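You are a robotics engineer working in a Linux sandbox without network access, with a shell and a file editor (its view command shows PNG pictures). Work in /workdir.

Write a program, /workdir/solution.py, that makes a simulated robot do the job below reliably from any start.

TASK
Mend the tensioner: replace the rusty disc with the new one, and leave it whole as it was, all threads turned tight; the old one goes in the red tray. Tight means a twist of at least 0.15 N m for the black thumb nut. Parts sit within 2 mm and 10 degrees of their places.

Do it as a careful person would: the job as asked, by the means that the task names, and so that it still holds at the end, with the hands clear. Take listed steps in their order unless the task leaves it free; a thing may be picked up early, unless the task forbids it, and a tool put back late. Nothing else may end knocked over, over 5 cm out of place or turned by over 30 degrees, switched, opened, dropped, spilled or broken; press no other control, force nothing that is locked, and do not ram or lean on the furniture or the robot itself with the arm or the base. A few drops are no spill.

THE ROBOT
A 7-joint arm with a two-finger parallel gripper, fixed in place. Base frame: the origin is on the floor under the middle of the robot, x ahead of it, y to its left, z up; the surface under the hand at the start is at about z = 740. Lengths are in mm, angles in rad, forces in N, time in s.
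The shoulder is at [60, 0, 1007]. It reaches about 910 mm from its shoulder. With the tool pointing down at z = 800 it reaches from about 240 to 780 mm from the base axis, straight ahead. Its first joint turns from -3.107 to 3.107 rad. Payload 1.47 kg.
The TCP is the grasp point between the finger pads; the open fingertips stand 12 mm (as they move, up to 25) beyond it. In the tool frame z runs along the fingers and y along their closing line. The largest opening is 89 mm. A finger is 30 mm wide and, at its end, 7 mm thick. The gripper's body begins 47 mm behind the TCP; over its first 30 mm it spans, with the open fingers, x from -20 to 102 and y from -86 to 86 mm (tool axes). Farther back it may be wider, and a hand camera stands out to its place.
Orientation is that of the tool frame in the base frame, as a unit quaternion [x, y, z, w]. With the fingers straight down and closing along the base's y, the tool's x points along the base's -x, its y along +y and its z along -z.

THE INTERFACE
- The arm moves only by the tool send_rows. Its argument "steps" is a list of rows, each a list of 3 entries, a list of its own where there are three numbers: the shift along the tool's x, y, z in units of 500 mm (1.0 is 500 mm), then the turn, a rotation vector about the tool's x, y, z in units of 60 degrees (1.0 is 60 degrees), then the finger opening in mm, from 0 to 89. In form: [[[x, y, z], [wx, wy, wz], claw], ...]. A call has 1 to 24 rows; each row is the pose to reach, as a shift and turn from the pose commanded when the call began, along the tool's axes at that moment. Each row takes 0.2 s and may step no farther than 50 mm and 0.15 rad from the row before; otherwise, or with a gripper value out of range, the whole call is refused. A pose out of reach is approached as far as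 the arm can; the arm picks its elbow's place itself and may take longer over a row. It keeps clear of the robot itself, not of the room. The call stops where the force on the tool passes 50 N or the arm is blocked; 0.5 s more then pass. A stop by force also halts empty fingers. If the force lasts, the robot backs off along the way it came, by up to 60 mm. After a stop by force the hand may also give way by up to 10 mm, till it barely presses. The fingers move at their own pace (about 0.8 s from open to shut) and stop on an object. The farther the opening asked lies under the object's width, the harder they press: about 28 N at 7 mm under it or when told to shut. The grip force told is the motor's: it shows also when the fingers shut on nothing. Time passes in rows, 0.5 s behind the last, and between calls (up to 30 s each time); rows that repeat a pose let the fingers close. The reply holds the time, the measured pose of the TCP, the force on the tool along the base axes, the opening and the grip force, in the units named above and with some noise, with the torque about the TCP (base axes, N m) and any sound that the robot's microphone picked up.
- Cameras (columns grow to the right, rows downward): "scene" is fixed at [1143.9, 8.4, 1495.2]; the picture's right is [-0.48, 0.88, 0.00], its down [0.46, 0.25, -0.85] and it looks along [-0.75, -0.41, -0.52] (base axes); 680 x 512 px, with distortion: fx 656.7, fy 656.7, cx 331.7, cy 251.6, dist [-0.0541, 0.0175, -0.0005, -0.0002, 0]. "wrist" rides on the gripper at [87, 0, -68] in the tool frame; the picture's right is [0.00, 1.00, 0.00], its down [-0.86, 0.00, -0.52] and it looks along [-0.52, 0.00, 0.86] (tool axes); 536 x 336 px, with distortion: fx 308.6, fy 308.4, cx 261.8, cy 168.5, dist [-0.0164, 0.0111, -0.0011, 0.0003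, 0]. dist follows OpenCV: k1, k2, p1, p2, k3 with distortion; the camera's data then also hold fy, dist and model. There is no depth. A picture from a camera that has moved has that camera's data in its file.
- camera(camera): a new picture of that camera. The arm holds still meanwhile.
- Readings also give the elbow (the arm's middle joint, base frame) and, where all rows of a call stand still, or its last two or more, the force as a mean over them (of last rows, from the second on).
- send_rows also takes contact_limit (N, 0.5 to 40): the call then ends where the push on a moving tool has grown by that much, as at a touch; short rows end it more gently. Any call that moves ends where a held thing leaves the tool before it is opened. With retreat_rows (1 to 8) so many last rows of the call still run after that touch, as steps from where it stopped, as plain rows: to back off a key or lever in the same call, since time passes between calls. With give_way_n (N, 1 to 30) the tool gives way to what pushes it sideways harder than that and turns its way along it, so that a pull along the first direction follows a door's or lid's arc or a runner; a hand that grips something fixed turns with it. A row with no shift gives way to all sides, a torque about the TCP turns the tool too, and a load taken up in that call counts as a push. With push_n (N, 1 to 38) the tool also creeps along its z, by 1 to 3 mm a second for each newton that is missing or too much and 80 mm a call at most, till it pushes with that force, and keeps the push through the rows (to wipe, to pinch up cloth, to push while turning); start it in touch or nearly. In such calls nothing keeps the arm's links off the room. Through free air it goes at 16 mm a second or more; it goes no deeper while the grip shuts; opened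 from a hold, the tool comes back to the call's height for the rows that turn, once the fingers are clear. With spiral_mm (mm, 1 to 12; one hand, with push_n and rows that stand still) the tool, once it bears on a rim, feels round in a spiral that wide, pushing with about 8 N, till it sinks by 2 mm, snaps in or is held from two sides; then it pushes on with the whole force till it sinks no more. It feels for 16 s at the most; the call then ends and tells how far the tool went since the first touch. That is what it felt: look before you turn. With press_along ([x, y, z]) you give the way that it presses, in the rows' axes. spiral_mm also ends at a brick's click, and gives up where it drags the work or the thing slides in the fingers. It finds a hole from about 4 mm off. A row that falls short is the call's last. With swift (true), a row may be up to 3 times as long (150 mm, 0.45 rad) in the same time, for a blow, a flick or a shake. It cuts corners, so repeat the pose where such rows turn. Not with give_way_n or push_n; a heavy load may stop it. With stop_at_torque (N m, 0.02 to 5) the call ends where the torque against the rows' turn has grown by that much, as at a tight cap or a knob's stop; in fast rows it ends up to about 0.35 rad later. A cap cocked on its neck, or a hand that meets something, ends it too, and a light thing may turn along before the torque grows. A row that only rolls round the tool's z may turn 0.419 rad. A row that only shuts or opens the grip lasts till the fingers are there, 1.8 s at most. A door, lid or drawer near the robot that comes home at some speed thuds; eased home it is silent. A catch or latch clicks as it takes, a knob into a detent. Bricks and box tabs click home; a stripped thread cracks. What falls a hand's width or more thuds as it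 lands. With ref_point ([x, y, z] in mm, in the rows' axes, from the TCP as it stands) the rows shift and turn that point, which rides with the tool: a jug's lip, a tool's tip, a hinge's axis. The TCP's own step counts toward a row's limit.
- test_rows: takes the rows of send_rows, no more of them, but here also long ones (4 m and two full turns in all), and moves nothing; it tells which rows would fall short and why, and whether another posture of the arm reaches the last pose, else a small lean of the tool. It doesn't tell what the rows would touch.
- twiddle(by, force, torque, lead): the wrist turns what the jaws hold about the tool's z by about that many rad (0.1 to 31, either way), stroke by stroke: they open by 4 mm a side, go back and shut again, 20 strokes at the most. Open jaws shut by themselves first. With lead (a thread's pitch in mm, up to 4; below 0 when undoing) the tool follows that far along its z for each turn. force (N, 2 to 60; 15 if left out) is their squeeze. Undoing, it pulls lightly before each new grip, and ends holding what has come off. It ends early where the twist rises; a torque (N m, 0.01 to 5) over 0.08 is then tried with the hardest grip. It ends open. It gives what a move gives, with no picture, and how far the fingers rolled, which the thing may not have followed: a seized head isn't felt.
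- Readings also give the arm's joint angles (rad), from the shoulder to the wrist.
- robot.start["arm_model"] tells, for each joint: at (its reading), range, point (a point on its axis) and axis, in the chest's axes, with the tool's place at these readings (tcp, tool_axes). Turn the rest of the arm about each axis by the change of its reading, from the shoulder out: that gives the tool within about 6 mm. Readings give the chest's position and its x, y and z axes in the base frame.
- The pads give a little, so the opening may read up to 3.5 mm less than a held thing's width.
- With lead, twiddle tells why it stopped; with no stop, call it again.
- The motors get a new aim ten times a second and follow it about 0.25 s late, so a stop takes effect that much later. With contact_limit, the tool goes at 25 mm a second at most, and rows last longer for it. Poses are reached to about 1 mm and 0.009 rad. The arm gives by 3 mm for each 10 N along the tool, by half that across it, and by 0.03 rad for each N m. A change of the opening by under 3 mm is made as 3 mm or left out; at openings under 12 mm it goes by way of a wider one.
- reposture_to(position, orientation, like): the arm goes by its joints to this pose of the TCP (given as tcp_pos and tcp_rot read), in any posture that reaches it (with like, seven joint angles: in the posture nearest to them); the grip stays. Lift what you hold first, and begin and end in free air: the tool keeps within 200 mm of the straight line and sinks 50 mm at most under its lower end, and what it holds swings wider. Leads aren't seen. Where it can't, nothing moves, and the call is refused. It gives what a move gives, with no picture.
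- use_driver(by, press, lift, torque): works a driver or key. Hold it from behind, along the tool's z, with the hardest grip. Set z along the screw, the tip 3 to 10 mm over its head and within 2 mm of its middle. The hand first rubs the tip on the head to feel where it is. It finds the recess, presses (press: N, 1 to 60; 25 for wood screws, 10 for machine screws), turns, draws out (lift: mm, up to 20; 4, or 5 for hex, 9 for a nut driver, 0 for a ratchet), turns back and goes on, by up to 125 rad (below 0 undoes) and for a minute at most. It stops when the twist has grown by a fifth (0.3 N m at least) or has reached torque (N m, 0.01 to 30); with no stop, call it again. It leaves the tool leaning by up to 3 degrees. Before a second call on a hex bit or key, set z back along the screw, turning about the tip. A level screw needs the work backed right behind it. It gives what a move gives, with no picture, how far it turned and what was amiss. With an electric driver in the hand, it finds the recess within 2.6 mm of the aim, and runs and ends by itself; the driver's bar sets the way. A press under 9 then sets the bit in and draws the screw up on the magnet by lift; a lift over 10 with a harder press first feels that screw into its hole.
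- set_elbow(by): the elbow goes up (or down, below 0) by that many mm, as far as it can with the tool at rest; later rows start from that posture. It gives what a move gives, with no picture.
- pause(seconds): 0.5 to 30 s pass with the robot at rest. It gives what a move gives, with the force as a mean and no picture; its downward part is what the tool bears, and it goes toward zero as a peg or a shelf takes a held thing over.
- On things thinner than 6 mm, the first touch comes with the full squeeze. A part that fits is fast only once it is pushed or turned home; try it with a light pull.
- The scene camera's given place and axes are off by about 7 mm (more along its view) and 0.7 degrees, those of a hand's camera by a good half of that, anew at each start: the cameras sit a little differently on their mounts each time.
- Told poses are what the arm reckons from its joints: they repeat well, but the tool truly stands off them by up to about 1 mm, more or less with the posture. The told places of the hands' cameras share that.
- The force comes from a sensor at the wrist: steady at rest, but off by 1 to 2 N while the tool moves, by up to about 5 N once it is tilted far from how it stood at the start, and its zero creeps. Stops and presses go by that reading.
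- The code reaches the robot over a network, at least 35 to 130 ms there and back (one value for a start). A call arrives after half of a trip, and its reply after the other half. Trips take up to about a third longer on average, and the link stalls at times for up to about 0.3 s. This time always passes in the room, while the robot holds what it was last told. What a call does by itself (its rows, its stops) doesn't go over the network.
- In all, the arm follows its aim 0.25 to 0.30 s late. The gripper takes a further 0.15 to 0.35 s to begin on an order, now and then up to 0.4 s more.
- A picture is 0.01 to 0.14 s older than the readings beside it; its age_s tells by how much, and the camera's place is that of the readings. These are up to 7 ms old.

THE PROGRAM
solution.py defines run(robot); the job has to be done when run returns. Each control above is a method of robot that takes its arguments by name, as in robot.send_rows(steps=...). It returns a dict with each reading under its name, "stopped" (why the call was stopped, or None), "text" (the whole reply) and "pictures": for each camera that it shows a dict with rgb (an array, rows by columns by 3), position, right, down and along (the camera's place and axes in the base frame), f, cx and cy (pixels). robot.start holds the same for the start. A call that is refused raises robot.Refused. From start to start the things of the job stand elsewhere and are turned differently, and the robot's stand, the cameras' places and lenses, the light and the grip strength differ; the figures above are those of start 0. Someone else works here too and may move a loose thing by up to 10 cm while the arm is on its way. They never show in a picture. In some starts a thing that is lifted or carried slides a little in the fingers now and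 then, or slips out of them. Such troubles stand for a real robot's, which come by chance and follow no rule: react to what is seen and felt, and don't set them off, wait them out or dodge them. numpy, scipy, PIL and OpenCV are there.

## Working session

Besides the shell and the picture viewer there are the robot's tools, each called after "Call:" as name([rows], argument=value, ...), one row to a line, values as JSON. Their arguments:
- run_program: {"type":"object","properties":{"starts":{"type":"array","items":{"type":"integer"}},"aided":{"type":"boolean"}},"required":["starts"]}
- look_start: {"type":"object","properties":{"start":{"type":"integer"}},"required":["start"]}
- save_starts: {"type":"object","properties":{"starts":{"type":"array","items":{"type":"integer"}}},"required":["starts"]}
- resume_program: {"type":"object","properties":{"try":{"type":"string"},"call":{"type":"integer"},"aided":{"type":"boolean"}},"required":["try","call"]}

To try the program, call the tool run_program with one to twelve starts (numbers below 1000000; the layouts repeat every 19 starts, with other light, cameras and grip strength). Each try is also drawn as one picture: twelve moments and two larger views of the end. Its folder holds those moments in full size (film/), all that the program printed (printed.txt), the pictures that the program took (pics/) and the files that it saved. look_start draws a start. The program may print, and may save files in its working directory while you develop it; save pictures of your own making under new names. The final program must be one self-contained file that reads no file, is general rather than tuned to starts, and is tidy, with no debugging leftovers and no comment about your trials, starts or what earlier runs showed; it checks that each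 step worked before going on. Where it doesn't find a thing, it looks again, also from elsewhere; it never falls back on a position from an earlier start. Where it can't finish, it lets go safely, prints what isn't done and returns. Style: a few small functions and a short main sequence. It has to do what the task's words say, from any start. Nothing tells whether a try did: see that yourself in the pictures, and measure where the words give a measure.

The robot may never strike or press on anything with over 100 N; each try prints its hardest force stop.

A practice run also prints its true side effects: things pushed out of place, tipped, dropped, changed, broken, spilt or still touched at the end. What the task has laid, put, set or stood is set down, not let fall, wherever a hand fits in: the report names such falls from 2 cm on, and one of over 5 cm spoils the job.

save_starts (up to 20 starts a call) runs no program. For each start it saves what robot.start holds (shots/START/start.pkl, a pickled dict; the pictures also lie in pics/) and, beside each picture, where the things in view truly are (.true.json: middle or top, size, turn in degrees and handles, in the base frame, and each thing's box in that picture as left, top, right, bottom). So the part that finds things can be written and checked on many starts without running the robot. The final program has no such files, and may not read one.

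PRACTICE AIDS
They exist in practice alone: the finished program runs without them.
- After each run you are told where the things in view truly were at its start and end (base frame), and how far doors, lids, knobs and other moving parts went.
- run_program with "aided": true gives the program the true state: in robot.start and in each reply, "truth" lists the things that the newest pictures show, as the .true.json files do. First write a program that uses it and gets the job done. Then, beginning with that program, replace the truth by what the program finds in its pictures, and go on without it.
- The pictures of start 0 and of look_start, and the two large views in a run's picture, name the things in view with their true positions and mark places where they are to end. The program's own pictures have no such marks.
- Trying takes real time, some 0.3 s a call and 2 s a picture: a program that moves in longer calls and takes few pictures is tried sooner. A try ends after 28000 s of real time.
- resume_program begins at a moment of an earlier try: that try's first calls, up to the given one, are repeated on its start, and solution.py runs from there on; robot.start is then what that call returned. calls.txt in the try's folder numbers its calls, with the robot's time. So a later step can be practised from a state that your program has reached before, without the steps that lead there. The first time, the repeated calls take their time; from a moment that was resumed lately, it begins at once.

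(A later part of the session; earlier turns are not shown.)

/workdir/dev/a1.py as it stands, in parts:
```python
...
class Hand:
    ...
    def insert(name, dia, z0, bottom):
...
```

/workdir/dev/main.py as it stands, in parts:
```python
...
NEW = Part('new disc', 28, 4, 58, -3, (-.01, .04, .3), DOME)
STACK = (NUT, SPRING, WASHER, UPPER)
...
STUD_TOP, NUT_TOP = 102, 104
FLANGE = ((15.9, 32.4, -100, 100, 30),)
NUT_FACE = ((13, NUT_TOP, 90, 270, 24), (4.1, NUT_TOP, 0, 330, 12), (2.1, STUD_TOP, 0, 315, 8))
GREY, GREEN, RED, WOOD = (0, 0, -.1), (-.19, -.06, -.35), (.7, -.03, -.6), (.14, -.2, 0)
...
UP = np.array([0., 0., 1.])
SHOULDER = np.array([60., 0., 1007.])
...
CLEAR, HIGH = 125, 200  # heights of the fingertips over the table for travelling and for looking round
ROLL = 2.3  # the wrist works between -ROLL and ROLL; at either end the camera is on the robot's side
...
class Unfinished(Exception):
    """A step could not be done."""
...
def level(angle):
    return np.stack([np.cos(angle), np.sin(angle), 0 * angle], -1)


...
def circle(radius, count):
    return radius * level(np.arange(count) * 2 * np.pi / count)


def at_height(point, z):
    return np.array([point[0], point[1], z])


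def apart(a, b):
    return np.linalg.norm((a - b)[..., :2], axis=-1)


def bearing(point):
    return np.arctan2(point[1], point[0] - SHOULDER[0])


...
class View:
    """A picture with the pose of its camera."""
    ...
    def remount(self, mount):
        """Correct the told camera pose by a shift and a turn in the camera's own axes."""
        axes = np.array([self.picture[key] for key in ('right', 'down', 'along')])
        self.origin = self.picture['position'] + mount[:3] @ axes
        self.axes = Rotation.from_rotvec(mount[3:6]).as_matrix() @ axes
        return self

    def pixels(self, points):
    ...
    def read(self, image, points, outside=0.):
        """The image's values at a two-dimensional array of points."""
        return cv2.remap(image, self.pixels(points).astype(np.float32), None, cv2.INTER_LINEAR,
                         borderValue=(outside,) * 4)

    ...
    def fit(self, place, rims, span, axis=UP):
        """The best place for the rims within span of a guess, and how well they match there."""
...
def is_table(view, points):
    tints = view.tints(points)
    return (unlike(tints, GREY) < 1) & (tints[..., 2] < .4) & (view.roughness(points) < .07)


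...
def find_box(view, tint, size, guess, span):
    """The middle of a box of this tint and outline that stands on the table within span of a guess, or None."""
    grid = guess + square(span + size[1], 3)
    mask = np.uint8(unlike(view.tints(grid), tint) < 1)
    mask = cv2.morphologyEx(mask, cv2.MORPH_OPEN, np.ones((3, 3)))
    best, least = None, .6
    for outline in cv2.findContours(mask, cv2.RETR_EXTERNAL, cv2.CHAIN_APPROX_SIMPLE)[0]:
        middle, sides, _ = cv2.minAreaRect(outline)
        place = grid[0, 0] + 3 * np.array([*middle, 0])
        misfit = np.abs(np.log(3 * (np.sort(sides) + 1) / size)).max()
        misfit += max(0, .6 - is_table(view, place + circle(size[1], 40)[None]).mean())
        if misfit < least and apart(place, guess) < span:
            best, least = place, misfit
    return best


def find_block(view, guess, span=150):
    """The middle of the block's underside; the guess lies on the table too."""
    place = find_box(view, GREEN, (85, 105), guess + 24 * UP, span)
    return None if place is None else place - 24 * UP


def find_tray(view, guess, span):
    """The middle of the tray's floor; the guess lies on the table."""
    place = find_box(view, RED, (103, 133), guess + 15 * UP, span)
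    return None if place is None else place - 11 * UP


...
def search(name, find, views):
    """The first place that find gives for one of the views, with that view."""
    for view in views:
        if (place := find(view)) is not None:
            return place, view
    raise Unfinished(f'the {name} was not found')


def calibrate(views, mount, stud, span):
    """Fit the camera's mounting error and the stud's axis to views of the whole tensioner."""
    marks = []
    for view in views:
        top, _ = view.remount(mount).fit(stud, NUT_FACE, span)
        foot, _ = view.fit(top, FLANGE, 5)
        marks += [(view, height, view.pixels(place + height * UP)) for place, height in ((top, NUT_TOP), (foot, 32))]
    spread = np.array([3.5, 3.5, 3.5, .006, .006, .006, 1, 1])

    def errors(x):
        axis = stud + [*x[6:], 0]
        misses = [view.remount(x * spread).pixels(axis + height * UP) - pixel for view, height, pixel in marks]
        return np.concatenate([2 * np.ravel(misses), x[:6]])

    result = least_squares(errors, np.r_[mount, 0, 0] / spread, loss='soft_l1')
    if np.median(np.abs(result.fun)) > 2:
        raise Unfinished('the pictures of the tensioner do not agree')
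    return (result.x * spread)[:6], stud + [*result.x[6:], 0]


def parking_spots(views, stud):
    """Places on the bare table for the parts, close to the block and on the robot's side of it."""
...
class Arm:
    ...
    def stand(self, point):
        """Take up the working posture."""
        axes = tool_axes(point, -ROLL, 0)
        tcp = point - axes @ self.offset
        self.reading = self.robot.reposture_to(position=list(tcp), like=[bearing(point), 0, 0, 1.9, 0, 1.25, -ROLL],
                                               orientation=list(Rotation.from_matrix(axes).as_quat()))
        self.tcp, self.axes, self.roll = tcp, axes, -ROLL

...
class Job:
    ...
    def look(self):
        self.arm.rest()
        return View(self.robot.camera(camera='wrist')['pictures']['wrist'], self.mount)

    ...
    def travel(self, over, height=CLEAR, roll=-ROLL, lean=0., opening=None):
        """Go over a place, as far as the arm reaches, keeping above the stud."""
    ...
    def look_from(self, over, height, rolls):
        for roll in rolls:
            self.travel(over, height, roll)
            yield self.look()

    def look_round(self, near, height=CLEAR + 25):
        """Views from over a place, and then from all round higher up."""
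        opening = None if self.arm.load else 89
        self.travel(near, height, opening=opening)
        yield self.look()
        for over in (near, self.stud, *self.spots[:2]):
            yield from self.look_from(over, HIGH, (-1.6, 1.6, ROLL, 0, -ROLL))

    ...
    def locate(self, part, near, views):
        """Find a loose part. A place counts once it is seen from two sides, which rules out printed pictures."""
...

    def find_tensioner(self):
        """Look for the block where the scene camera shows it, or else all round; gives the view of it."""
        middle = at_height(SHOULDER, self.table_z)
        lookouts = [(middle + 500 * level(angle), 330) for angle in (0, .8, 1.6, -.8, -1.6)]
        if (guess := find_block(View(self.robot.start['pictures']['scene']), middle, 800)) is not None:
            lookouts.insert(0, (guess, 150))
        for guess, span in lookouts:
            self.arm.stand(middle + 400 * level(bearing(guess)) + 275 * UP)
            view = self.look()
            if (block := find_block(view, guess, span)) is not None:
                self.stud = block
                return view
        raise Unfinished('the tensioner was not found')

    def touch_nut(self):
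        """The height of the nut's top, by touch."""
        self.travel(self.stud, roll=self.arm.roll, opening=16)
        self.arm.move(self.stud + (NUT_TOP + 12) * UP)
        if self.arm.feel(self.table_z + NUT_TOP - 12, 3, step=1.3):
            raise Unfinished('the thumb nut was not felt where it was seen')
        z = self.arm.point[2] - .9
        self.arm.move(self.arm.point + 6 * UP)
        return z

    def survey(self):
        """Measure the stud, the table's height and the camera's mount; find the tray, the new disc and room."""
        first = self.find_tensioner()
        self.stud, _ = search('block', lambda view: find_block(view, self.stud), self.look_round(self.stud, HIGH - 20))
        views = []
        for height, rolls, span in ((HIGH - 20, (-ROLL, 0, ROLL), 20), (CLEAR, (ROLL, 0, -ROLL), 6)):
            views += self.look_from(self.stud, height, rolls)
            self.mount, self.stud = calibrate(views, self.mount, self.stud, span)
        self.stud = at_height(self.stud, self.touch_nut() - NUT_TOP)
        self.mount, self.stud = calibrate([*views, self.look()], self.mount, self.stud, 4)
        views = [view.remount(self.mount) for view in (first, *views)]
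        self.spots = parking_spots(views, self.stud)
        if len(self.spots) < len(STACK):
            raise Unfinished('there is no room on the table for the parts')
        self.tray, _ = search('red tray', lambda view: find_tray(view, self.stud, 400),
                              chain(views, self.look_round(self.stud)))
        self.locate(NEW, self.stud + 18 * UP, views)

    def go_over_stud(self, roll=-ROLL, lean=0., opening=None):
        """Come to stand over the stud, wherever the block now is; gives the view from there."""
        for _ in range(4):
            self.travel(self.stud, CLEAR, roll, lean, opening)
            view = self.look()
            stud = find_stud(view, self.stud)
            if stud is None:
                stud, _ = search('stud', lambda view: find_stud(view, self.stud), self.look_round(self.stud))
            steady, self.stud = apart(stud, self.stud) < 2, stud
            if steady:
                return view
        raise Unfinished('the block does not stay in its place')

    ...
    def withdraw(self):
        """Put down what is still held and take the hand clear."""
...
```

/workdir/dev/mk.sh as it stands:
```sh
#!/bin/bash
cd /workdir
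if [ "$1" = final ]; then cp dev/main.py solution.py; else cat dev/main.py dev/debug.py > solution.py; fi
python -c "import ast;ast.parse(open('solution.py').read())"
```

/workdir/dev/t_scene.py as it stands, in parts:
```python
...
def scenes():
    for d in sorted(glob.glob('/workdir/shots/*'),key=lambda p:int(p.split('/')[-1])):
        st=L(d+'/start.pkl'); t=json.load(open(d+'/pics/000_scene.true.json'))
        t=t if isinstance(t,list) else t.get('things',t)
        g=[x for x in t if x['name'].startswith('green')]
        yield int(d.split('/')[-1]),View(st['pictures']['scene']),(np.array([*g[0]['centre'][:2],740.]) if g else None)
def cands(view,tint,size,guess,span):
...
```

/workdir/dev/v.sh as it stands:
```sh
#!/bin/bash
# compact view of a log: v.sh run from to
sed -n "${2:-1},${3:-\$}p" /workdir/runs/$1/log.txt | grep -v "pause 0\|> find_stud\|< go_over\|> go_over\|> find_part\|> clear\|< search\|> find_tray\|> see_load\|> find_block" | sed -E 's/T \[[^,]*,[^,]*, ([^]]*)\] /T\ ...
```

```bash
cd /workdir/dev; cat > t_scene3.py <<'E'
from t_scene import *
mid=np.array([60,0,740.]); M=[]
for s,v,g in scenes():
    r=[];f=[9]
    for c in cands(v,GREEN,(85,105),mid+24*UP,800):
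        (r if apart(c[0],g)<60 else f).append(c[1]-is_table(v,c[0]+circle(85,40)[None]).mean())
    M.append((min(f)-min(r),s))
print(np.array(sorted(M)[:8]).T)
def loadpic(f):
    p=json.load(open(f[:-4]+'.json')); p={k:(np.array(x) if isinstance(x,list) else x) for k,x in p.items()}; p['rgb']=cv2.imread(f)[...,::-1].copy(); return p
for d in sorted(glob.glob('/workdir/runs/027_*')+glob.glob('/workdir/runs/026_*')):
    fs=sorted(glob.glob(d+'/pics/*wrist.png'))[1:6]
    vs=[View(loadpic(f)) for f in fs]
    guess=find_block(View(loadpic(d+'/pics/000_scene.png')),mid,800)
    b=find_block(vs[0],guess,150); b=find_block(vs[1],b)
    m,st=calibrate(vs[2:5],np.zeros(6),b,20)
    print(d[-8:],m[:3].round(1),*[np.array([v.remount(m).fit(st,r,.6)[1] for v in vs[2:5]]) for r in (NUT_FACE,FLANGE)])
E
python t_scene3.py
```

```text
[[  0.27   0.28   0.3    0.3    0.31   0.31   0.32   0.35]
 [266.   271.   221.   244.   258.   290.   209.     2.  ]]
_start66 [2.7 3.9 0.6] [1.96 1.96 1.58] [2.14 1.95 1.98]
_start67 [ 3.  -0.8 -0.1] [1.89 1.99 1.63] [2.22 2.12 1.96]
_start68 [-1.1  2.2 -0.3] [2.04 2.02 1.65] [2.26 2.22 2.18]
_start69 [ 1.5  2.7 -0.4] [1.95 1.92 1.68] [2.13 2.08 1.99]
_start70 [-1.7  1.  -1.5] [1.94 2.23 1.77] [2.31 2.17 2.09]
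_start71 [-3.  -1.9 -2.6] [2.02 2.07 1.95] [2.25 2.26 2.16]
_start72 [-3.2  0.8 -5. ] [2.02 2.06 1.74] [2.27 2.21 2.06]
_start73 [0.5 1.8 1.3] [1.86 1.79 1.5 ] [2.06 2.03 1.91]
_start74 [-0.7  1.   0.6] [1.92 2.01 1.82] [2.13 2.09 2.03]
_start75 [-0.5 -5.7  3.4] [1.98 2.17 1.71] [2.17 2.15 1.92]
_start76 [-0.9 -1.2  0.2] [1.84 1.78 1.53] [2.12 2.09 1.93]
_start77 [-0.6 -1.   3.7] [1.94 2.09 1.69] [2.31 2.21 2.09]
start100 [-4.   2.4 -1.1] [1.8  1.97 1.57] [2.1  2.13 1.85]
start101 [0.7 3.2 4.1] [0.76 0.81 0.48] [0.2  0.21 0.19]
start102 [ 4.5 -2.8  8.9] [2.03 2.17 1.78] [2.29 2.07 2.08]
start103 [-0.3  1.5 -9.9] [1.88 1.83 1.61] [2.09 2.06 1.95]
start104 [ 3.9 -1.5  8.3] [1.96 1.98 1.76] [2.23 2.07 2.01]
start105 [ 4.5 -1.7 -2.4] [1.75 1.89 1.49] [2.08 1.82 1.88]
start106 [4.4 3.5 1.4] [1.89 1.78 1.67] [2.11 2.06 2.01]
start107 [-1.9 -1.3 -4.3] [2.07 2.07 1.77] [2.3  2.23 2.07]
start108 [ 3.2  3.6 -2.3] [1.8  2.05 1.73] [2.23 2.   1.95]
start109 [3.3 8.5 0.5] [1.69 1.66 1.49] [1.92 1.8  1.8 ]
start110 [ 2.8  1.7 -2. ] [1.97 2.03 1.67] [2.25 1.97 1.91]
start111 [-5.4 -1.1 -5.6] [1.83 1.81 1.48] [2.04 1.98 1.86]
```

```bash
cd /workdir; python - <<'E'
s=open('dev/main.py').read()
def rep(a,b):
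    global s
    assert s.count(a)==1,(a,s.count(a))
    s=s.replace(a,b)
rep('''    best, least = None, .6
''','''    found = []
''')
rep('''        misfit += max(0, .6 - is_table(view, place + circle(size[1], 40)[None]).mean())
        if misfit < least and apart(place, guess) < span:
            best, least = place, misfit
    return best
''','''        bare = is_table(view, place + circle(.8 * size[1], 40)[None]).mean()
        if misfit < min(bare, .6) and apart(place, guess) < span:
            found.append((place, bare - misfit))
    return max(found, key=lambda fit: fit[1], default=(None, 0))[0]
''')
rep('''    result = least_squares(errors, np.r_[mount, 0, 0] / spread, loss='soft_l1')
    if np.median(np.abs(result.fun)) > 2:
        raise Unfinished('the pictures of the tensioner do not agree')
    return (result.x * spread)[:6], stud + [*result.x[6:], 0]
''','''    x = least_squares(errors, np.r_[mount, 0, 0] / spread, loss='soft_l1').x
    mount, stud = (x * spread)[:6], stud + [*x[6:], 0]
    if min(view.remount(mount).fit(stud, NUT_FACE + FLANGE, 1.2)[1] for view in views) < 1:
        raise Unfinished('the pictures of the tensioner do not agree')
    return mount, stud
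''')
old=s[s.index("    def find_tensioner"):s.index("    def go_over_stud")]
touch=old[old.index("    def touch_nut"):old.index("    def survey")]
new=touch+'''    def measure_stud(self):
        """Measure the stud's axis, the table's height and the camera's mount; gives the views taken for it."""
        self.stud, _ = search('block', lambda view: find_block(view, self.stud), self.look_round(self.stud, HIGH - 20))
        views = []
        for height, rolls, span in ((HIGH - 20, (-ROLL, 0, ROLL), 20), (CLEAR, (ROLL, 0, -ROLL), 6)):
            views += self.look_from(self.stud, height, rolls)
            self.mount, self.stud = calibrate(views, self.mount, self.stud, span)
        self.stud = at_height(self.stud, self.touch_nut() - NUT_TOP)
        self.mount, self.stud = calibrate([*views, self.look()], self.mount, self.stud, 4)
        return views

    def find_tensioner(self):
        """Look where the scene camera shows a block, then all round, until one proves to be the tensioner."""
        middle = at_height(SHOULDER, self.table_z)
        lookouts = [(middle + 500 * level(angle), 330) for angle in (0, .8, 1.6, -.8, -1.6)]
        if (guess := find_block(View(self.robot.start['pictures']['scene']), middle, 800)) is not None:
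            lookouts.insert(0, (guess, 150))
        for guess, span in lookouts:
            self.arm.stand(middle + 400 * level(bearing(guess)) + 275 * UP)
            view = self.look()
            if (block := find_block(view, guess, span)) is not None:
                self.stud = block
                with suppress(Unfinished):
                    return [view, *self.measure_stud()]
                self.travel(self.arm.point, HIGH, opening=89)
        raise Unfinished('the tensioner was not found')

    def survey(self):
        """Find the tensioner, room for its parts, the tray and the new disc."""
        views = [view.remount(self.mount) for view in self.find_tensioner()]
        self.spots = parking_spots(views, self.stud)
        if len(self.spots) < len(STACK):
            raise Unfinished('there is no room on the table for the parts')
        self.tray, _ = search('red tray', lambda view: find_tray(view, self.stud, 400),
                              chain(views, self.look_round(self.stud)))
        self.locate(NEW, self.stud + 18 * UP, views)

'''
s=s.replace(old,new)
open('dev/main.py','w').write(s)
E
cd dev; cat > t_survey.py <<'E'
from t_scene import *
import main, main_v27 as old
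mid=np.array([60,0,740.])
e=[apart(find_block(v,mid,800),g) for s,v,g in scenes()]; print('scene',len(e),np.percentile(e,[50,95,100]))
def loadpic(f):
    p=json.load(open(f[:-4]+'.json')); p={k:(np.array(x) if isinstance(x,list) else x) for k,x in p.items()}; p['rgb']=cv2.imread(f)[...,::-1].copy(); return p
lo=[]
for d in sorted(sum([glob.glob(f'/workdir/runs/0{k}_*') for k in (18,19,20,21,25,26,27)],[])):
    fs=sorted(glob.glob(d+'/pics/*wrist.png'))[1:10]
    if len(fs)<8 or not os.path.exists(d+'/pics/000_scene.png'): continue
    vs=[View(loadpic(f)) for f in fs]
    try:
        guess=find_block(View(loadpic(d+'/pics/000_scene.png')),mid,800)
        b=find_block(vs[0],guess,150); b=find_block(vs[1],b)
        m,st=calibrate(vs[2:5],np.zeros(6),b,20); m,st=calibrate(vs[2:8],m,st,6); m,st=calibrate(vs[2:9],m,st,4)
        lo.append([v.remount(m).fit(st,NUT_FACE+FLANGE,1.2)[1] for v in vs[2:9]])
        t=[find_tray(v.remount(m),st,400) for v in vs]; to=[old.find_tray(v,st,400) for v in vs]
        a=next((x for x in t if x is not None),None); b=next((x for x in to if x is not None),None)
        if a is None or b is None or apart(a,b)>5: print(d,'tray',a,b)
    except Exception as x: print(d,type(x).__name__,x)
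print(len(lo)); print(np.percentile(lo,[0,5,50],axis=0))
E
python t_survey.py
```

```text
scene 119 [13.44 34.37 47.24]
/workdir/runs/027_start101 TypeError unsupported operand type(s) for +: 'NoneType' and 'float'
45
[[1.68 1.71 1.54 1.57 1.97 1.87 1.55]
 [1.79 1.74 1.61 1.7  2.01 1.92 1.62]
 [1.99 2.02 1.77 1.85 2.15 2.09 1.73]]
```

```bash
cd /workdir; cat > dev/x_decoy.py <<'E'

def _run(robot):
    job = Job(robot); real = find_block; first = []
    def fb(view, guess, span=150):
        if span == 800:
            p = real(view, guess, span)
            v = View(dict(view.picture, rgb=view.picture['rgb'].copy())); u = v.pixels(p + 24 * UP).astype(int)
            cv2.circle(v.picture['rgb'], (int(u[0]), int(u[1])), 55, (255, 0, 255), -1)
            return real(View(v.picture), guess, span)
        return real(view, guess, span)
    globals()['find_block'] = fb
    job.survey(); print('stud', job.stud, 'tray', job.tray, job.places[NEW]); job.withdraw()
E
cat dev/main.py dev/debug.py dev/x_decoy.py > solution.py
```

```text
(no output)
```

Call:
run_program(starts=[101,235,266,221], aided=true)

```text
start 101: the program ran to its end; ended at 92 s after 75 calls; force stops 0; side effects: none; picture: runs/033_start101/film.png
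truly, at the start (base frame, mm): green service block middle [556.0, 282.0, 791.0], turned -138.0 degrees; disc middle [463.0, 423.0, 760.0], turned 101.0 degrees; disc middle [556.0, 282.0, 804.0], turned -138.0 degrees; brass pressure washer middle [556.0, 282.0, 810.0], turned -138.0 degrees; cone spring middle [556.0, 282.0, 822.0], turned -138.0 degrees; black thumb nut middle [556.0, 282.0, 837.0], turned -138.0 degrees; rusty disc middle [556.0, 282.0, 800.0], turned -138.0 degrees; red tray top [521.0, 124.0, 744.0], turned -71.0 degrees; peg board middle [481.0, 488.0, 752.0], turned -79.0 degrees
truly, at the end (base frame, mm): green service block middle [556.0, 282.0, 791.0], turned -138.0 degrees; disc middle [463.0, 423.0, 760.0], turned 101.0 degrees; disc middle [556.0, 282.0, 804.0], turned -138.0 degrees; brass pressure washer middle [556.0, 282.0, 810.0], turned -138.0 degrees; cone spring middle [556.0, 282.0, 822.0], turned -138.0 degrees; black thumb nut middle [556.0, 282.0, 837.0], turned -138.0 degrees; rusty disc middle [556.0, 282.0, 800.0], turned -138.0 degrees; red tray top [521.0, 124.0, 744.0], turned -71.0 degrees; red tray middle [521.0, 124.0, 751.0], turned -71.0 degrees; peg board middle [481.0, 488.0, 752.0], turned -79.0 degrees; tensioner leaflet middle [795.0, 254.0, 873.0], turned -84.0 degrees
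stud [556.8 282.  740.3] tray [522.7 122.8 744.3] [463.9 423.4 758.3]

start 235: the program ran to its end; ended at 100 s after 70 calls; force stops 0; side effects: none; picture: runs/033_start235/film.png
truly, at the start (base frame, mm): green service block middle [623.0, 146.0, 791.0], turned -104.0 degrees; disc middle [531.0, 345.0, 760.0], turned 69.0 degrees; disc middle [623.0, 146.0, 804.0], turned -104.0 degrees; brass pressure washer middle [623.0, 146.0, 810.0], turned -104.0 degrees; cone spring middle [623.0, 146.0, 822.0], turned -104.0 degrees; black thumb nut middle [623.0, 146.0, 837.0], turned -104.0 degrees; rusty disc middle [623.0, 146.0, 800.0], turned -104.0 degrees; red tray top [551.0, -34.0, 744.0], turned -69.0 degrees; peg board middle [581.0, 391.0, 752.0], turned -111.0 degrees
truly, at the end (base frame, mm): green service block middle [623.0, 146.0, 791.0], turned -104.0 degrees; disc middle [531.0, 345.0, 760.0], turned 69.0 degrees; disc middle [623.0, 146.0, 804.0], turned -104.0 degrees; brass pressure washer middle [623.0, 146.0, 810.0], turned -104.0 degrees; cone spring middle [623.0, 146.0, 822.0], turned -104.0 degrees; black thumb nut middle [623.0, 146.0, 837.0], turned -104.0 degrees; rusty disc middle [623.0, 146.0, 800.0], turned -104.0 degrees; red tray top [551.0, -34.0, 744.0], turned -69.0 degrees; red tray middle [551.0, -34.0, 751.0], turned -69.0 degrees; tensioner leaflet middle [827.0, 69.0, 873.0], turned -87.0 degrees; peg board middle [581.0, 391.0, 752.0], turned -111.0 degrees
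stud [623.1 145.3 740.4] tray [552.7 -35.9 744.4] [530.8 343.5 758.4]

start 266: the program ran to its end; ended at 83 s after 65 calls; force stops 0; side effects: none; picture: runs/033_start266/film.png
truly, at the start (base frame, mm): green service block middle [277.0, -511.0, 791.0], turned 143.0 degrees; disc middle [422.0, -419.0, 760.0], turned 8.0 degrees; disc middle [277.0, -511.0, 804.0], turned 143.0 degrees; brass pressure washer middle [277.0, -511.0, 810.0], turned 143.0 degrees; cone spring middle [277.0, -511.0, 822.0], turned 143.0 degrees; black thumb nut middle [277.0, -511.0, 837.0], turned 143.0 degrees; rusty disc middle [277.0, -511.0, 800.0], turned 143.0 degrees; red tray top [94.0, -430.0, 744.0], turned 146.0 degrees; red tray middle [94.0, -430.0, 751.0], turned 146.0 degrees; tensioner leaflet middle [291.0, -760.0, 873.0], turned 162.0 degrees
truly, at the end (base frame, mm): green service block middle [277.0, -511.0, 791.0], turned 143.0 degrees; disc middle [422.0, -419.0, 760.0], turned 8.0 degrees; disc middle [277.0, -511.0, 804.0], turned 143.0 degrees; brass pressure washer middle [277.0, -511.0, 810.0], turned 143.0 degrees; cone spring middle [277.0, -511.0, 822.0], turned 143.0 degrees; black thumb nut middle [277.0, -511.0, 837.0], turned 143.0 degrees; rusty disc middle [277.0, -511.0, 800.0], turned 143.0 degrees; red tray top [94.0, -430.0, 744.0], turned 146.0 degrees; red tray middle [94.0, -430.0, 751.0], turned 146.0 degrees; peg board middle [486.0, -440.0, 752.0], turned -172.0 degrees; tensioner leaflet middle [291.0, -760.0, 873.0], turned 162.0 degrees
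stud [ 278.  -510.1  740.5] tray [  90.8 -428.   744.5] [ 425.5 -419.3  758.5]

start 221: the program ran to its end; ended at 87 s after 75 calls; force stops 0; side effects: none; picture: runs/033_start221/film.png
truly, at the start (base frame, mm): green service block middle [588.0, 226.0, 791.0], turned -101.0 degrees; disc middle [517.0, 366.0, 760.0], turned 111.0 degrees; disc middle [588.0, 226.0, 804.0], turned -101.0 degrees; brass pressure washer middle [588.0, 226.0, 810.0], turned -101.0 degrees; cone spring middle [588.0, 226.0, 822.0], turned -101.0 degrees; black thumb nut middle [588.0, 226.0, 837.0], turned -101.0 degrees; rusty disc middle [588.0, 226.0, 800.0], turned -101.0 degrees; red tray top [500.0, 46.0, 744.0], turned -92.0 degrees; red tray middle [500.0, 46.0, 751.0], turned -92.0 degrees
truly, at the end (base frame, mm): green service block middle [588.0, 226.0, 791.0], turned -101.0 degrees; disc middle [517.0, 366.0, 760.0], turned 111.0 degrees; disc middle [588.0, 226.0, 804.0], turned -101.0 degrees; brass pressure washer middle [588.0, 226.0, 810.0], turned -101.0 degrees; cone spring middle [588.0, 226.0, 822.0], turned -101.0 degrees; black thumb nut middle [588.0, 226.0, 837.0], turned -101.0 degrees; rusty disc middle [588.0, 226.0, 800.0], turned -101.0 degrees; red tray top [500.0, 46.0, 744.0], turned -92.0 degrees; red tray middle [500.0, 46.0, 751.0], turned -92.0 degrees; peg board middle [524.0, 432.0, 752.0], turned -69.0 degrees; tensioner leaflet middle [780.0, 170.0, 873.0], turned -97.0 degrees
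stud [588.1 224.7 740.1] tray [497.6  39.7 744.1] [518.2 365.9 758.1]
```

```bash
cd /workdir; dev/mk.sh; cp dev/main.py dev/main_v28.py
```

```text
(no output)
```

Call:
run_program(starts=[300,301,302,303,304,305,306,307,308,309,310,311], aided=true)

```text
start 300: the program ran to its end; ended at 552 s after 347 calls; force stops 0; side effects: none; picture: runs/034_start300/film.png
truly, at the start (base frame, mm): green service block middle [656.0, 196.0, 791.0], turned -89.0 degrees; disc middle [614.0, 366.0, 760.0], turned 81.0 degrees; disc middle [656.0, 196.0, 804.0], turned -89.0 degrees; brass pressure washer middle [656.0, 196.0, 810.0], turned -89.0 degrees; cone spring middle [656.0, 196.0, 822.0], turned -89.0 degrees; black thumb nut middle [656.0, 196.0, 837.0], turned -89.0 degrees; rusty disc middle [656.0, 196.0, 800.0], turned -89.0 degrees; red tray top [690.0, 13.0, 744.0], turned -75.0 degrees; red tray middle [690.0, 13.0, 751.0], turned -75.0 degrees
truly, at the end (base frame, mm): green service block middle [656.0, 196.0, 791.0], turned -89.0 degrees; disc middle [656.0, 196.0, 800.0], turned -76.0 degrees; disc middle [656.0, 197.0, 804.0], turned -89.0 degrees; brass pressure washer middle [655.0, 197.0, 810.0], turned -89.0 degrees; cone spring middle [655.0, 197.0, 822.0], turned -89.0 degrees; black thumb nut middle [656.0, 196.0, 837.0], turned 121.0 degrees; rusty disc middle [691.0, 11.0, 746.0], turned -107.0 degrees; red tray top [690.0, 13.0, 744.0], turned -75.0 degrees; red tray middle [690.0, 13.0, 751.0], turned -75.0 degrees; peg board middle [652.0, 421.0, 752.0], turned -99.0 degrees; tensioner leaflet middle [925.0, 225.0, 873.0], turned -105.0 degrees
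The thumb nut is tight with 0.18 N m.

start 301: the program ran to its end; ended at 521 s after 334 calls; force stops 0; side effects: none; picture: runs/034_start301/film.png
truly, at the start (base frame, mm): green service block middle [195.0, -468.0, 791.0], turned 135.0 degrees; disc middle [388.0, -473.0, 760.0], turned 0.0 degrees; disc middle [195.0, -468.0, 804.0], turned 135.0 degrees; brass pressure washer middle [195.0, -468.0, 810.0], turned 135.0 degrees; cone spring middle [195.0, -468.0, 822.0], turned 135.0 degrees; black thumb nut middle [195.0, -468.0, 837.0], turned 135.0 degrees; rusty disc middle [195.0, -468.0, 800.0], turned 135.0 degrees; red tray top [28.0, -479.0, 744.0], turned -161.0 degrees; peg board middle [448.0, -503.0, 752.0], turned -180.0 degrees
truly, at the end (base frame, mm): green service block middle [195.0, -468.0, 791.0], turned 135.0 degrees; disc middle [195.0, -468.0, 800.0], turned 48.0 degrees; disc middle [195.0, -467.0, 804.0], turned 135.0 degrees; brass pressure washer middle [195.0, -468.0, 810.0], turned 135.0 degrees; cone spring middle [195.0, -468.0, 822.0], turned 135.0 degrees; black thumb nut middle [195.0, -468.0, 837.0], turned 3.0 degrees; rusty disc middle [27.0, -479.0, 746.0], turned 116.0 degrees; red tray top [28.0, -479.0, 744.0], turned -161.0 degrees; red tray middle [28.0, -479.0, 751.0], turned -161.0 degrees; tensioner leaflet middle [190.0, -713.0, 873.0], turned -173.0 degrees; peg board middle [448.0, -503.0, 752.0], turned -180.0 degrees
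The thumb nut is tight with 0.22 N m.

start 302: the program ran to its end; ended at 519 s after 336 calls; force stops 0; side effects: none; picture: runs/034_start302/film.png
truly, at the start (base frame, mm): green service block middle [412.0, 356.0, 791.0], turned -86.0 degrees; disc middle [493.0, 478.0, 760.0], turned 120.0 degrees; disc middle [412.0, 356.0, 804.0], turned -86.0 degrees; brass pressure washer middle [412.0, 356.0, 810.0], turned -86.0 degrees; cone spring middle [412.0, 356.0, 822.0], turned -86.0 degrees; black thumb nut middle [412.0, 356.0, 837.0], turned -86.0 degrees; rusty disc middle [412.0, 356.0, 800.0], turned -86.0 degrees; red tray top [514.0, 111.0, 744.0], turned -112.0 degrees
truly, at the end (base frame, mm): green service block middle [412.0, 356.0, 791.0], turned -86.0 degrees; disc middle [412.0, 356.0, 800.0], turned 168.0 degrees; disc middle [412.0, 356.0, 804.0], turned -86.0 degrees; brass pressure washer middle [413.0, 356.0, 810.0], turned -86.0 degrees; cone spring middle [412.0, 356.0, 822.0], turned -84.0 degrees; black thumb nut middle [412.0, 356.0, 837.0], turned 108.0 degrees; rusty disc middle [515.0, 111.0, 746.0], turned -117.0 degrees; red tray top [514.0, 111.0, 744.0], turned -112.0 degrees; red tray middle [514.0, 111.0, 751.0], turned -112.0 degrees; peg board middle [488.0, 545.0, 752.0], turned -60.0 degrees
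The thumb nut is tight with 0.21 N m.

start 303: the program ran to its end; ended at 530 s after 351 calls; force stops 0; side effects: none; picture: runs/034_start303/film.png
truly, at the start (base frame, mm): green service block middle [478.0, 151.0, 791.0], turned -81.0 degrees; disc middle [568.0, 331.0, 760.0], turned 90.0 degrees; disc middle [478.0, 151.0, 804.0], turned -81.0 degrees; brass pressure washer middle [478.0, 151.0, 810.0], turned -81.0 degrees; cone spring middle [478.0, 151.0, 822.0], turned -81.0 degrees; black thumb nut middle [478.0, 151.0, 837.0], turned -81.0 degrees; rusty disc middle [478.0, 151.0, 800.0], turned -81.0 degrees; red tray top [532.0, -36.0, 744.0], turned -74.0 degrees; red tray middle [532.0, -36.0, 751.0], turned -74.0 degrees
truly, at the end (base frame, mm): green service block middle [478.0, 151.0, 791.0], turned -81.0 degrees; disc middle [479.0, 151.0, 800.0], turned 126.0 degrees; disc middle [478.0, 151.0, 804.0], turned -81.0 degrees; brass pressure washer middle [478.0, 150.0, 810.0], turned -74.0 degrees; cone spring middle [478.0, 151.0, 822.0], turned -64.0 degrees; black thumb nut middle [478.0, 151.0, 837.0], turned 165.0 degrees; rusty disc middle [537.0, -36.0, 746.0], turned -105.0 degrees; red tray top [533.0, -36.0, 744.0], turned -74.0 degrees; red tray middle [533.0, -36.0, 751.0], turned -74.0 degrees; peg board middle [598.0, 391.0, 752.0], turned -90.0 degrees
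Trying again: the brass washer is not where it was.
The thumb nut is tight with 0.22 N m.

start 304: the program ran to its end; ended at 544 s after 339 calls; force stops 0; side effects: none; picture: runs/034_start304/film.png
truly, at the start (base frame, mm): green service block middle [277.0, -511.0, 791.0], turned 143.0 degrees; disc middle [422.0, -419.0, 760.0], turned 8.0 degrees; disc middle [277.0, -511.0, 804.0], turned 143.0 degrees; brass pressure washer middle [277.0, -511.0, 810.0], turned 143.0 degrees; cone spring middle [277.0, -511.0, 822.0], turned 143.0 degrees; black thumb nut middle [277.0, -511.0, 837.0], turned 143.0 degrees; rusty disc middle [277.0, -511.0, 800.0], turned 143.0 degrees; red tray top [94.0, -430.0, 744.0], turned 146.0 degrees; red tray middle [94.0, -430.0, 751.0], turned 146.0 degrees; tensioner leaflet middle [291.0, -760.0, 873.0], turned 162.0 degrees
truly, at the end (base frame, mm): green service block middle [277.0, -511.0, 791.0], turned 143.0 degrees; disc middle [277.0, -511.0, 800.0], turned -106.0 degrees; disc middle [277.0, -511.0, 804.0], turned 143.0 degrees; brass pressure washer middle [277.0, -511.0, 810.0], turned 143.0 degrees; cone spring middle [277.0, -510.0, 822.0], turned 143.0 degrees; black thumb nut middle [277.0, -511.0, 837.0], turned -38.0 degrees; rusty disc middle [93.0, -431.0, 746.0], turned 127.0 degrees; red tray top [94.0, -430.0, 744.0], turned 146.0 degrees; red tray middle [94.0, -430.0, 751.0], turned 146.0 degrees; peg board middle [486.0, -440.0, 752.0], turned -172.0 degrees; tensioner leaflet middle [291.0, -760.0, 873.0], turned 162.0 degrees
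The thumb nut is tight with 0.24 N m.

start 305: the program ran to its end; ended at 510 s after 351 calls; force stops 0; side effects: none; picture: runs/034_start305/film.png
truly, at the start (base frame, mm): green service block middle [473.0, 326.0, 791.0], turned -64.0 degrees; disc middle [598.0, 466.0, 760.0], turned 87.0 degrees; disc middle [473.0, 326.0, 804.0], turned -64.0 degrees; brass pressure washer middle [473.0, 326.0, 810.0], turned -64.0 degrees; cone spring middle [473.0, 326.0, 822.0], turned -64.0 degrees; black thumb nut middle [473.0, 326.0, 837.0], turned -64.0 degrees; rusty disc middle [473.0, 326.0, 800.0], turned -64.0 degrees; red tray top [574.0, 166.0, 744.0], turned -115.0 degrees; red tray middle [574.0, 166.0, 751.0], turned -115.0 degrees; yellow t-shirt middle [722.0, -144.0, 748.0], its own corners (two of the hem, then the upper outer ends) [[788.0, -23.0, 742.0], [781.0, -24.0, 756.0], [859.0, -124.0, 749.0], [868.0, -135.0, 750.0]], the middle of its top edge [626.0, -46.0, 763.0], 32% lying open
truly, at the end (base frame, mm): green service block middle [473.0, 326.0, 791.0], turned -64.0 degrees; disc middle [474.0, 327.0, 800.0], turned 85.0 degrees; disc middle [473.0, 326.0, 804.0], turned -64.0 degrees; brass pressure washer middle [474.0, 327.0, 810.0], turned -57.0 degrees; cone spring middle [474.0, 327.0, 822.0], turned -47.0 degrees; black thumb nut middle [473.0, 326.0, 837.0], turned 143.0 degrees; rusty disc middle [575.0, 166.0, 746.0], turned -85.0 degrees; red tray top [574.0, 166.0, 744.0], turned -115.0 degrees; red tray middle [574.0, 166.0, 751.0], turned -115.0 degrees; peg board middle [631.0, 524.0, 752.0], turned -93.0 degrees
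Trying again: the brass washer is not where it was.
The thumb nut is tight with 0.23 N m.

start 306: the program ran to its end; ended at 524 s after 349 calls; force stops 0; side effects: none; picture: runs/034_start306/film.png
truly, at the start (base frame, mm): green service block middle [476.0, 396.0, 791.0], turned -139.0 degrees; disc middle [551.0, 517.0, 760.0], turned 102.0 degrees; disc middle [476.0, 396.0, 804.0], turned -139.0 degrees; brass pressure washer middle [476.0, 396.0, 810.0], turned -139.0 degrees; cone spring middle [476.0, 396.0, 822.0], turned -139.0 degrees; black thumb nut middle [476.0, 396.0, 837.0], turned -139.0 degrees; rusty disc middle [476.0, 396.0, 800.0], turned -139.0 degrees; red tray top [541.0, 176.0, 744.0], turned -53.0 degrees
truly, at the end (base frame, mm): green service block middle [476.0, 396.0, 791.0], turned -139.0 degrees; disc middle [476.0, 396.0, 800.0], turned 99.0 degrees; disc middle [476.0, 396.0, 804.0], turned -139.0 degrees; brass pressure washer middle [476.0, 396.0, 810.0], turned -127.0 degrees; cone spring middle [476.0, 395.0, 822.0], turned -139.0 degrees; black thumb nut middle [476.0, 396.0, 837.0], turned 43.0 degrees; rusty disc middle [542.0, 174.0, 746.0], turned -163.0 degrees; red tray top [541.0, 176.0, 744.0], turned -53.0 degrees; red tray middle [541.0, 176.0, 751.0], turned -53.0 degrees; peg board middle [568.0, 583.0, 752.0], turned -78.0 degrees
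Trying again: the brass washer is not where it was.
The thumb nut is tight with 0.20 N m.

start 307: the program ran to its end; ended at 508 s after 338 calls; force stops 0; side effects: none; picture: runs/034_start307/film.png
truly, at the start (base frame, mm): green service block middle [655.0, 317.0, 791.0], turned -103.0 degrees; disc middle [677.0, 439.0, 760.0], turned 94.0 degrees; disc middle [655.0, 317.0, 804.0], turned -103.0 degrees; brass pressure washer middle [655.0, 317.0, 810.0], turned -103.0 degrees; cone spring middle [655.0, 317.0, 822.0], turned -103.0 degrees; black thumb nut middle [655.0, 317.0, 837.0], turned -103.0 degrees; rusty disc middle [655.0, 317.0, 800.0], turned -103.0 degrees; red tray top [648.0, 98.0, 744.0], turned -95.0 degrees; red tray middle [648.0, 98.0, 751.0], turned -95.0 degrees
truly, at the end (base frame, mm): green service block middle [655.0, 317.0, 791.0], turned -103.0 degrees; disc middle [655.0, 317.0, 800.0], turned 87.0 degrees; disc middle [655.0, 317.0, 804.0], turned -103.0 degrees; brass pressure washer middle [655.0, 317.0, 810.0], turned -103.0 degrees; cone spring middle [655.0, 317.0, 822.0], turned -103.0 degrees; black thumb nut middle [655.0, 317.0, 837.0], turned 93.0 degrees; rusty disc middle [648.0, 96.0, 746.0], turned -119.0 degrees; red tray top [648.0, 98.0, 744.0], turned -95.0 degrees; red tray middle [648.0, 98.0, 751.0], turned -95.0 degrees; peg board middle [702.0, 501.0, 752.0], turned -86.0 degrees; tensioner leaflet middle [910.0, 235.0, 873.0], turned -93.0 degrees
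The thumb nut is tight with 0.20 N m.

start 308: the program ran to its end; ended at 504 s after 337 calls; force stops 0; side effects: none; picture: runs/034_start308/film.png
truly, at the start (base frame, mm): green service block middle [221.0, -504.0, 791.0], turned -174.0 degrees; disc middle [388.0, -473.0, 760.0], turned 0.0 degrees; disc middle [221.0, -504.0, 804.0], turned -174.0 degrees; brass pressure washer middle [221.0, -504.0, 810.0], turned -174.0 degrees; cone spring middle [221.0, -504.0, 822.0], turned -174.0 degrees; black thumb nut middle [221.0, -504.0, 837.0], turned -174.0 degrees; rusty disc middle [221.0, -504.0, 800.0], turned -174.0 degrees; red tray top [66.0, -425.0, 744.0], turned 162.0 degrees; red tray middle [66.0, -425.0, 751.0], turned 162.0 degrees; yellow t-shirt middle [-244.0, -572.0, 748.0], its own corners (two of the hem, then the upper outer ends) [[-123.0, -638.0, 742.0], [-125.0, -631.0, 756.0], [-225.0, -709.0, 749.0], [-235.0, -718.0, 750.0]], the middle of its top edge [-147.0, -476.0, 763.0], 32% lying open
truly, at the end (base frame, mm): green service block middle [221.0, -504.0, 791.0], turned -174.0 degrees; disc middle [221.0, -504.0, 800.0], turned 32.0 degrees; disc middle [222.0, -504.0, 804.0], turned -173.0 degrees; brass pressure washer middle [221.0, -504.0, 810.0], turned -157.0 degrees; cone spring middle [221.0, -504.0, 822.0], turned -171.0 degrees; black thumb nut middle [221.0, -504.0, 837.0], turned 38.0 degrees; rusty disc middle [64.0, -425.0, 746.0], turned 171.0 degrees; red tray top [66.0, -425.0, 744.0], turned 162.0 degrees; red tray middle [66.0, -425.0, 751.0], turned 162.0 degrees; peg board middle [448.0, -503.0, 752.0], turned 180.0 degrees; tensioner leaflet middle [281.0, -739.0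, 873.0], turned 170.0 degrees
The thumb nut is tight with 0.21 N m.

start 309: the program ran to its end; ended at 539 s after 338 calls; force stops 0; side effects: none; picture: runs/034_start309/film.png
truly, at the start (base frame, mm): green service block middle [502.0, 175.0, 791.0], turned -66.0 degrees; disc middle [472.0, 316.0, 760.0], turned 89.0 degrees; disc middle [502.0, 175.0, 804.0], turned -66.0 degrees; brass pressure washer middle [502.0, 175.0, 810.0], turned -66.0 degrees; cone spring middle [502.0, 175.0, 822.0], turned -66.0 degrees; black thumb nut middle [502.0, 175.0, 837.0], turned -66.0 degrees; rusty disc middle [502.0, 175.0, 800.0], turned -66.0 degrees; red tray top [524.0, -9.0, 744.0], turned -98.0 degrees; peg board middle [503.0, 375.0, 752.0], turned -91.0 degrees
truly, at the end (base frame, mm): green service block middle [502.0, 175.0, 791.0], turned -67.0 degrees; disc middle [503.0, 175.0, 800.0], turned -39.0 degrees; disc middle [502.0, 176.0, 804.0], turned -67.0 degrees; brass pressure washer middle [502.0, 176.0, 810.0], turned -51.0 degrees; cone spring middle [502.0, 175.0, 822.0], turned -67.0 degrees; black thumb nut middle [502.0, 175.0, 837.0], turned -178.0 degrees; rusty disc middle [526.0, -10.0, 746.0], turned -91.0 degrees; red tray top [524.0, -9.0, 744.0], turned -98.0 degrees; red tray middle [524.0, -9.0, 751.0], turned -98.0 degrees; peg board middle [503.0, 375.0, 752.0], turned -91.0 degrees; tensioner leaflet middle [775.0, 228.0, 873.0], turned -108.0 degrees
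The thumb nut is tight with 0.20 N m.

start 310: the program ran to its end; ended at 549 s after 360 calls; force stops 0; side effects: none; picture: runs/034_start310/film.png
truly, at the start (base frame, mm): green service block middle [556.0, 282.0, 791.0], turned -138.0 degrees; disc middle [463.0, 423.0, 760.0], turned 101.0 degrees; disc middle [556.0, 282.0, 804.0], turned -138.0 degrees; brass pressure washer middle [556.0, 282.0, 810.0], turned -138.0 degrees; cone spring middle [556.0, 282.0, 822.0], turned -138.0 degrees; black thumb nut middle [556.0, 282.0, 837.0], turned -138.0 degrees; rusty disc middle [556.0, 282.0, 800.0], turned -138.0 degrees; red tray top [521.0, 124.0, 744.0], turned -71.0 degrees; peg board middle [481.0, 488.0, 752.0], turned -79.0 degrees; red tray middle [521.0, 124.0, 751.0], turned -71.0 degrees; tensioner leaflet middle [795.0, 254.0, 873.0], turned -84.0 degrees
truly, at the end (base frame, mm): green service block middle [556.0, 282.0, 791.0], turned -138.0 degrees; disc middle [556.0, 282.0, 800.0], turned 150.0 degrees; disc middle [555.0, 281.0, 804.0], turned -137.0 degrees; brass pressure washer middle [556.0, 281.0, 810.0], turned -137.0 degrees; cone spring middle [555.0, 281.0, 822.0], turned -137.0 degrees; black thumb nut middle [556.0, 282.0, 837.0], turned 40.0 degrees; rusty disc middle [522.0, 123.0, 746.0], turned -152.0 degrees; red tray top [521.0, 124.0, 744.0], turned -71.0 degrees; red tray middle [521.0, 124.0, 751.0], turned -71.0 degrees; peg board middle [481.0, 487.0, 752.0], turned -79.0 degrees; tensioner leaflet middle [795.0, 254.0, 873.0], turned -84.0 degrees
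Trying again: the thumb nut is not between the fingers.
The thumb nut is tight with 0.21 N m.

start 311: the program ran to its end; ended at 563 s after 352 calls; force stops 0; side effects: none; picture: runs/034_start311/film.png
truly, at the start (base frame, mm): green service block middle [623.0, 146.0, 791.0], turned -104.0 degrees; disc middle [531.0, 345.0, 760.0], turned 69.0 degrees; disc middle [623.0, 146.0, 804.0], turned -104.0 degrees; brass pressure washer middle [623.0, 146.0, 810.0], turned -104.0 degrees; cone spring middle [623.0, 146.0, 822.0], turned -104.0 degrees; black thumb nut middle [623.0, 146.0, 837.0], turned -104.0 degrees; rusty disc middle [623.0, 146.0, 800.0], turned -104.0 degrees; red tray top [551.0, -34.0, 744.0], turned -69.0 degrees; red tray middle [551.0, -34.0, 751.0], turned -69.0 degrees
truly, at the end (base frame, mm): green service block middle [622.0, 146.0, 791.0], turned -104.0 degrees; disc middle [623.0, 147.0, 800.0], turned -49.0 degrees; disc middle [622.0, 147.0, 804.0], turned -105.0 degrees; brass pressure washer middle [623.0, 146.0, 810.0], turned -72.0 degrees; cone spring middle [623.0, 146.0, 822.0], turned -105.0 degrees; black thumb nut middle [622.0, 146.0, 837.0], turned 107.0 degrees; rusty disc middle [556.0, -33.0, 746.0], turned -122.0 degrees; red tray top [551.0, -34.0, 744.0], turned -69.0 degrees; red tray middle [551.0, -34.0, 751.0], turned -69.0 degrees; tensioner leaflet middle [827.0, 69.0, 873.0], turned -87.0 degrees; peg board middle [581.0, 391.0, 752.0], turned -111.0 degrees
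The thumb nut is tight with 0.21 N m.
```

```bash
cd /workdir; for s in 303 305 306; do echo == $s; grep -E "set_down brass|> pick_up brass|camera \('brass|! pick_up|< find_part" runs/034_start$s/log.txt | awk '/set_down brass/{p=1} p' | grep -B3 -A6 "! pick_up" | sed -E 's/ +/ /g' | cut -c1-120; grep "set_down brass" runs/034_start$s/log.txt| sed -E 's/ +/ /g'; done; n=$(grep -n "not between" runs/034_start310/log.txt | head -1 | cut -d: -f1); W=150 dev/v.sh 034_start310 $((n-32)) $((n+25)) | grep -v find_
```

```text
== 303
 308.3 > pick_up brass washer brass washer 0
 312.3 #206 camera ('brass', [408.0, 208.0, 744.0], 0)
 312.3 < find_part None cpu 0.0
 312.3 ! pick_up Missed the brass washer is not where it was
 317.5 < find_part None cpu 0.0
 317.5 < find_part [408.3 207.1 740.2] cpu 0.1
 317.5 < find_part [408.3 207.1 740.2] cpu 0.9
 321.5 < find_part None cpu 0.0
 321.5 < find_part [408.2 207.1 740.2] cpu 0.0
 321.5 > pick_up brass washer brass washer 1
 174.8 > set_down brass washer [355. 180.2 740.2]
== 305
 296.1 > pick_up brass washer brass washer 0
 300.0 #205 camera ('brass', [433.0, 122.0, 744.0], 0)
 300.0 < find_part None cpu 0.0
 300.0 ! pick_up Missed the brass washer is not where it was
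 305.0 < find_part None cpu 0.0
 305.0 < find_part [433.1 122.8 739.7] cpu 0.1
 305.0 < find_part [432.9 122.7 739.7] cpu 0.9
 308.9 < find_part None cpu 0.0
 308.9 < find_part [433. 124.2 739.7] cpu 0.0
 308.9 > pick_up brass washer brass washer 1
 171.8 > set_down brass washer [461.9 200.6 739.7]
== 306
 303.3 > pick_up brass washer brass washer 0
 307.4 #205 camera ('brass', [374.0, 168.0, 744.0], 0)
 307.4 < find_part None cpu 0.0
 307.4 ! pick_up Missed the brass washer is not where it was
 312.6 < find_part None cpu 0.0
 312.6 < find_part [373.2 167.8 739.7] cpu 0.1
 312.6 < find_part [373.1 167.8 739.7] cpu 0.8
 316.5 < find_part None cpu 0.0
 316.5 < find_part [373.3 167.6 739.7] cpu 0.0
 316.5 > pick_up brass washer brass washer 1
 175.6 > set_down brass washer [358.4 251.7 739.7]
 354.0 hold cone spring [555.4 278.7 864.3] offset [ 0.6 -0.7 25.2]
 354.0 > slide_on cone spring [0. 0. 0.]
 355.2 #232 2 p [556.4 279.5 870.1] F [ 0.2 -0.1 0.5] T0.0 w 19.1 
 359.3 #233 18 c5 p [556.2 279.9 839.6] F [ 0.3 -0.2 0.8] T-0.01 w 19.1 STOP18
 359.3 < slide_on True 
 360.5 #234 1 p [556.1 279.9 839.6] F [ 0.1 -0.1 0.2] T-0.01 w 30.4 
 360.5 > bring thumb nut
 360.5 > fetch thumb nut 0
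 360.5 > locate thumb nut [426.7 243.5 740. ] ()
 361.9 #235 4 p [555.9 279.9 889.3] F [ 0.2 -0.1 0. ] T-0.01 w 30.4 
 363.4 #236 4 p [425.7 242.9 914. ] F [ 0.1 -0.1 0.7] T0.0 w 88.5 
 364.4 #238 camera ('cone ', [555.0, 281.0, 822.0], 0)
 364.4 < locate . 
 364.4 > pick_up thumb nut thumb nut 0
 364.4 < clear_rolls (-2.30,-2.01,-1.72,-1.44,-1.15,2.30,2.01,-0.86) 
 366.1 #239 1 p [427.9 241. 889. ] F [0.1 0. 0.3] T-0.01 w 37.1 
 367.5 #240 4 p [427.4 241.6 809.2] F [-0.3 0.2 0.4] T0.0 w 37.1 
 368.6 #242 camera
 369.6 #243 1 p [427.8 241.6 804.3] F [0.5 0.1 0.4] T0.0 w 37.1 
 372.0 #244 9 c3 p [427.7 241.6 770.3] F [0.4 0. 0.3] T-0.01 w 37.1 
 373.8 #245 6 c3 p [427.8 241.4 764.3] F [ 0.4 -0.1 0.7] T0.0 w 37.1 STOP6
 373.8 > grip thumb nut [427.9 241.5 740. ]
 375.2 #246 1 p [427.8 241.6 765.2] F [ 0.1 -0.3 1.7] T0.0 w 14.8 
 375.2 ! grip Missed the thumb nut is not between the fingers
 375.2 ! pick_up Missed the thumb nut is not between the fingers
 375.2 ! fetch Missed the thumb nut is not between the fingers
 375.2 > recover thumb nut
 376.6 #247 1 p [427.7 241.4 764.3] F [-0.1 -0.6 2.1] T-0.01 w 36.7 
 379.1 #248 9 p [427.8 241.5 889.4] F [ 0.5 -0.2 0.3] T-0.01 w 36.7 
 379.1 > fetch thumb nut 1
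 379.1 > locate thumb nut [427.9 241.5 740. ] ()
 380.5 #249 1 p [427.4 241.3 914.3] F [0.2 0.1 0.5] T-0.01 w 88.9 
 381.5 #251 camera ('black', [354.0, 296.0, 747.0], 0, 86)
 385.4 #252 6 p [428.2 241.5 964.6] F [0.4 0.4 0.6] T-0.03 w 88.9 
 386.5 #254 camera
```

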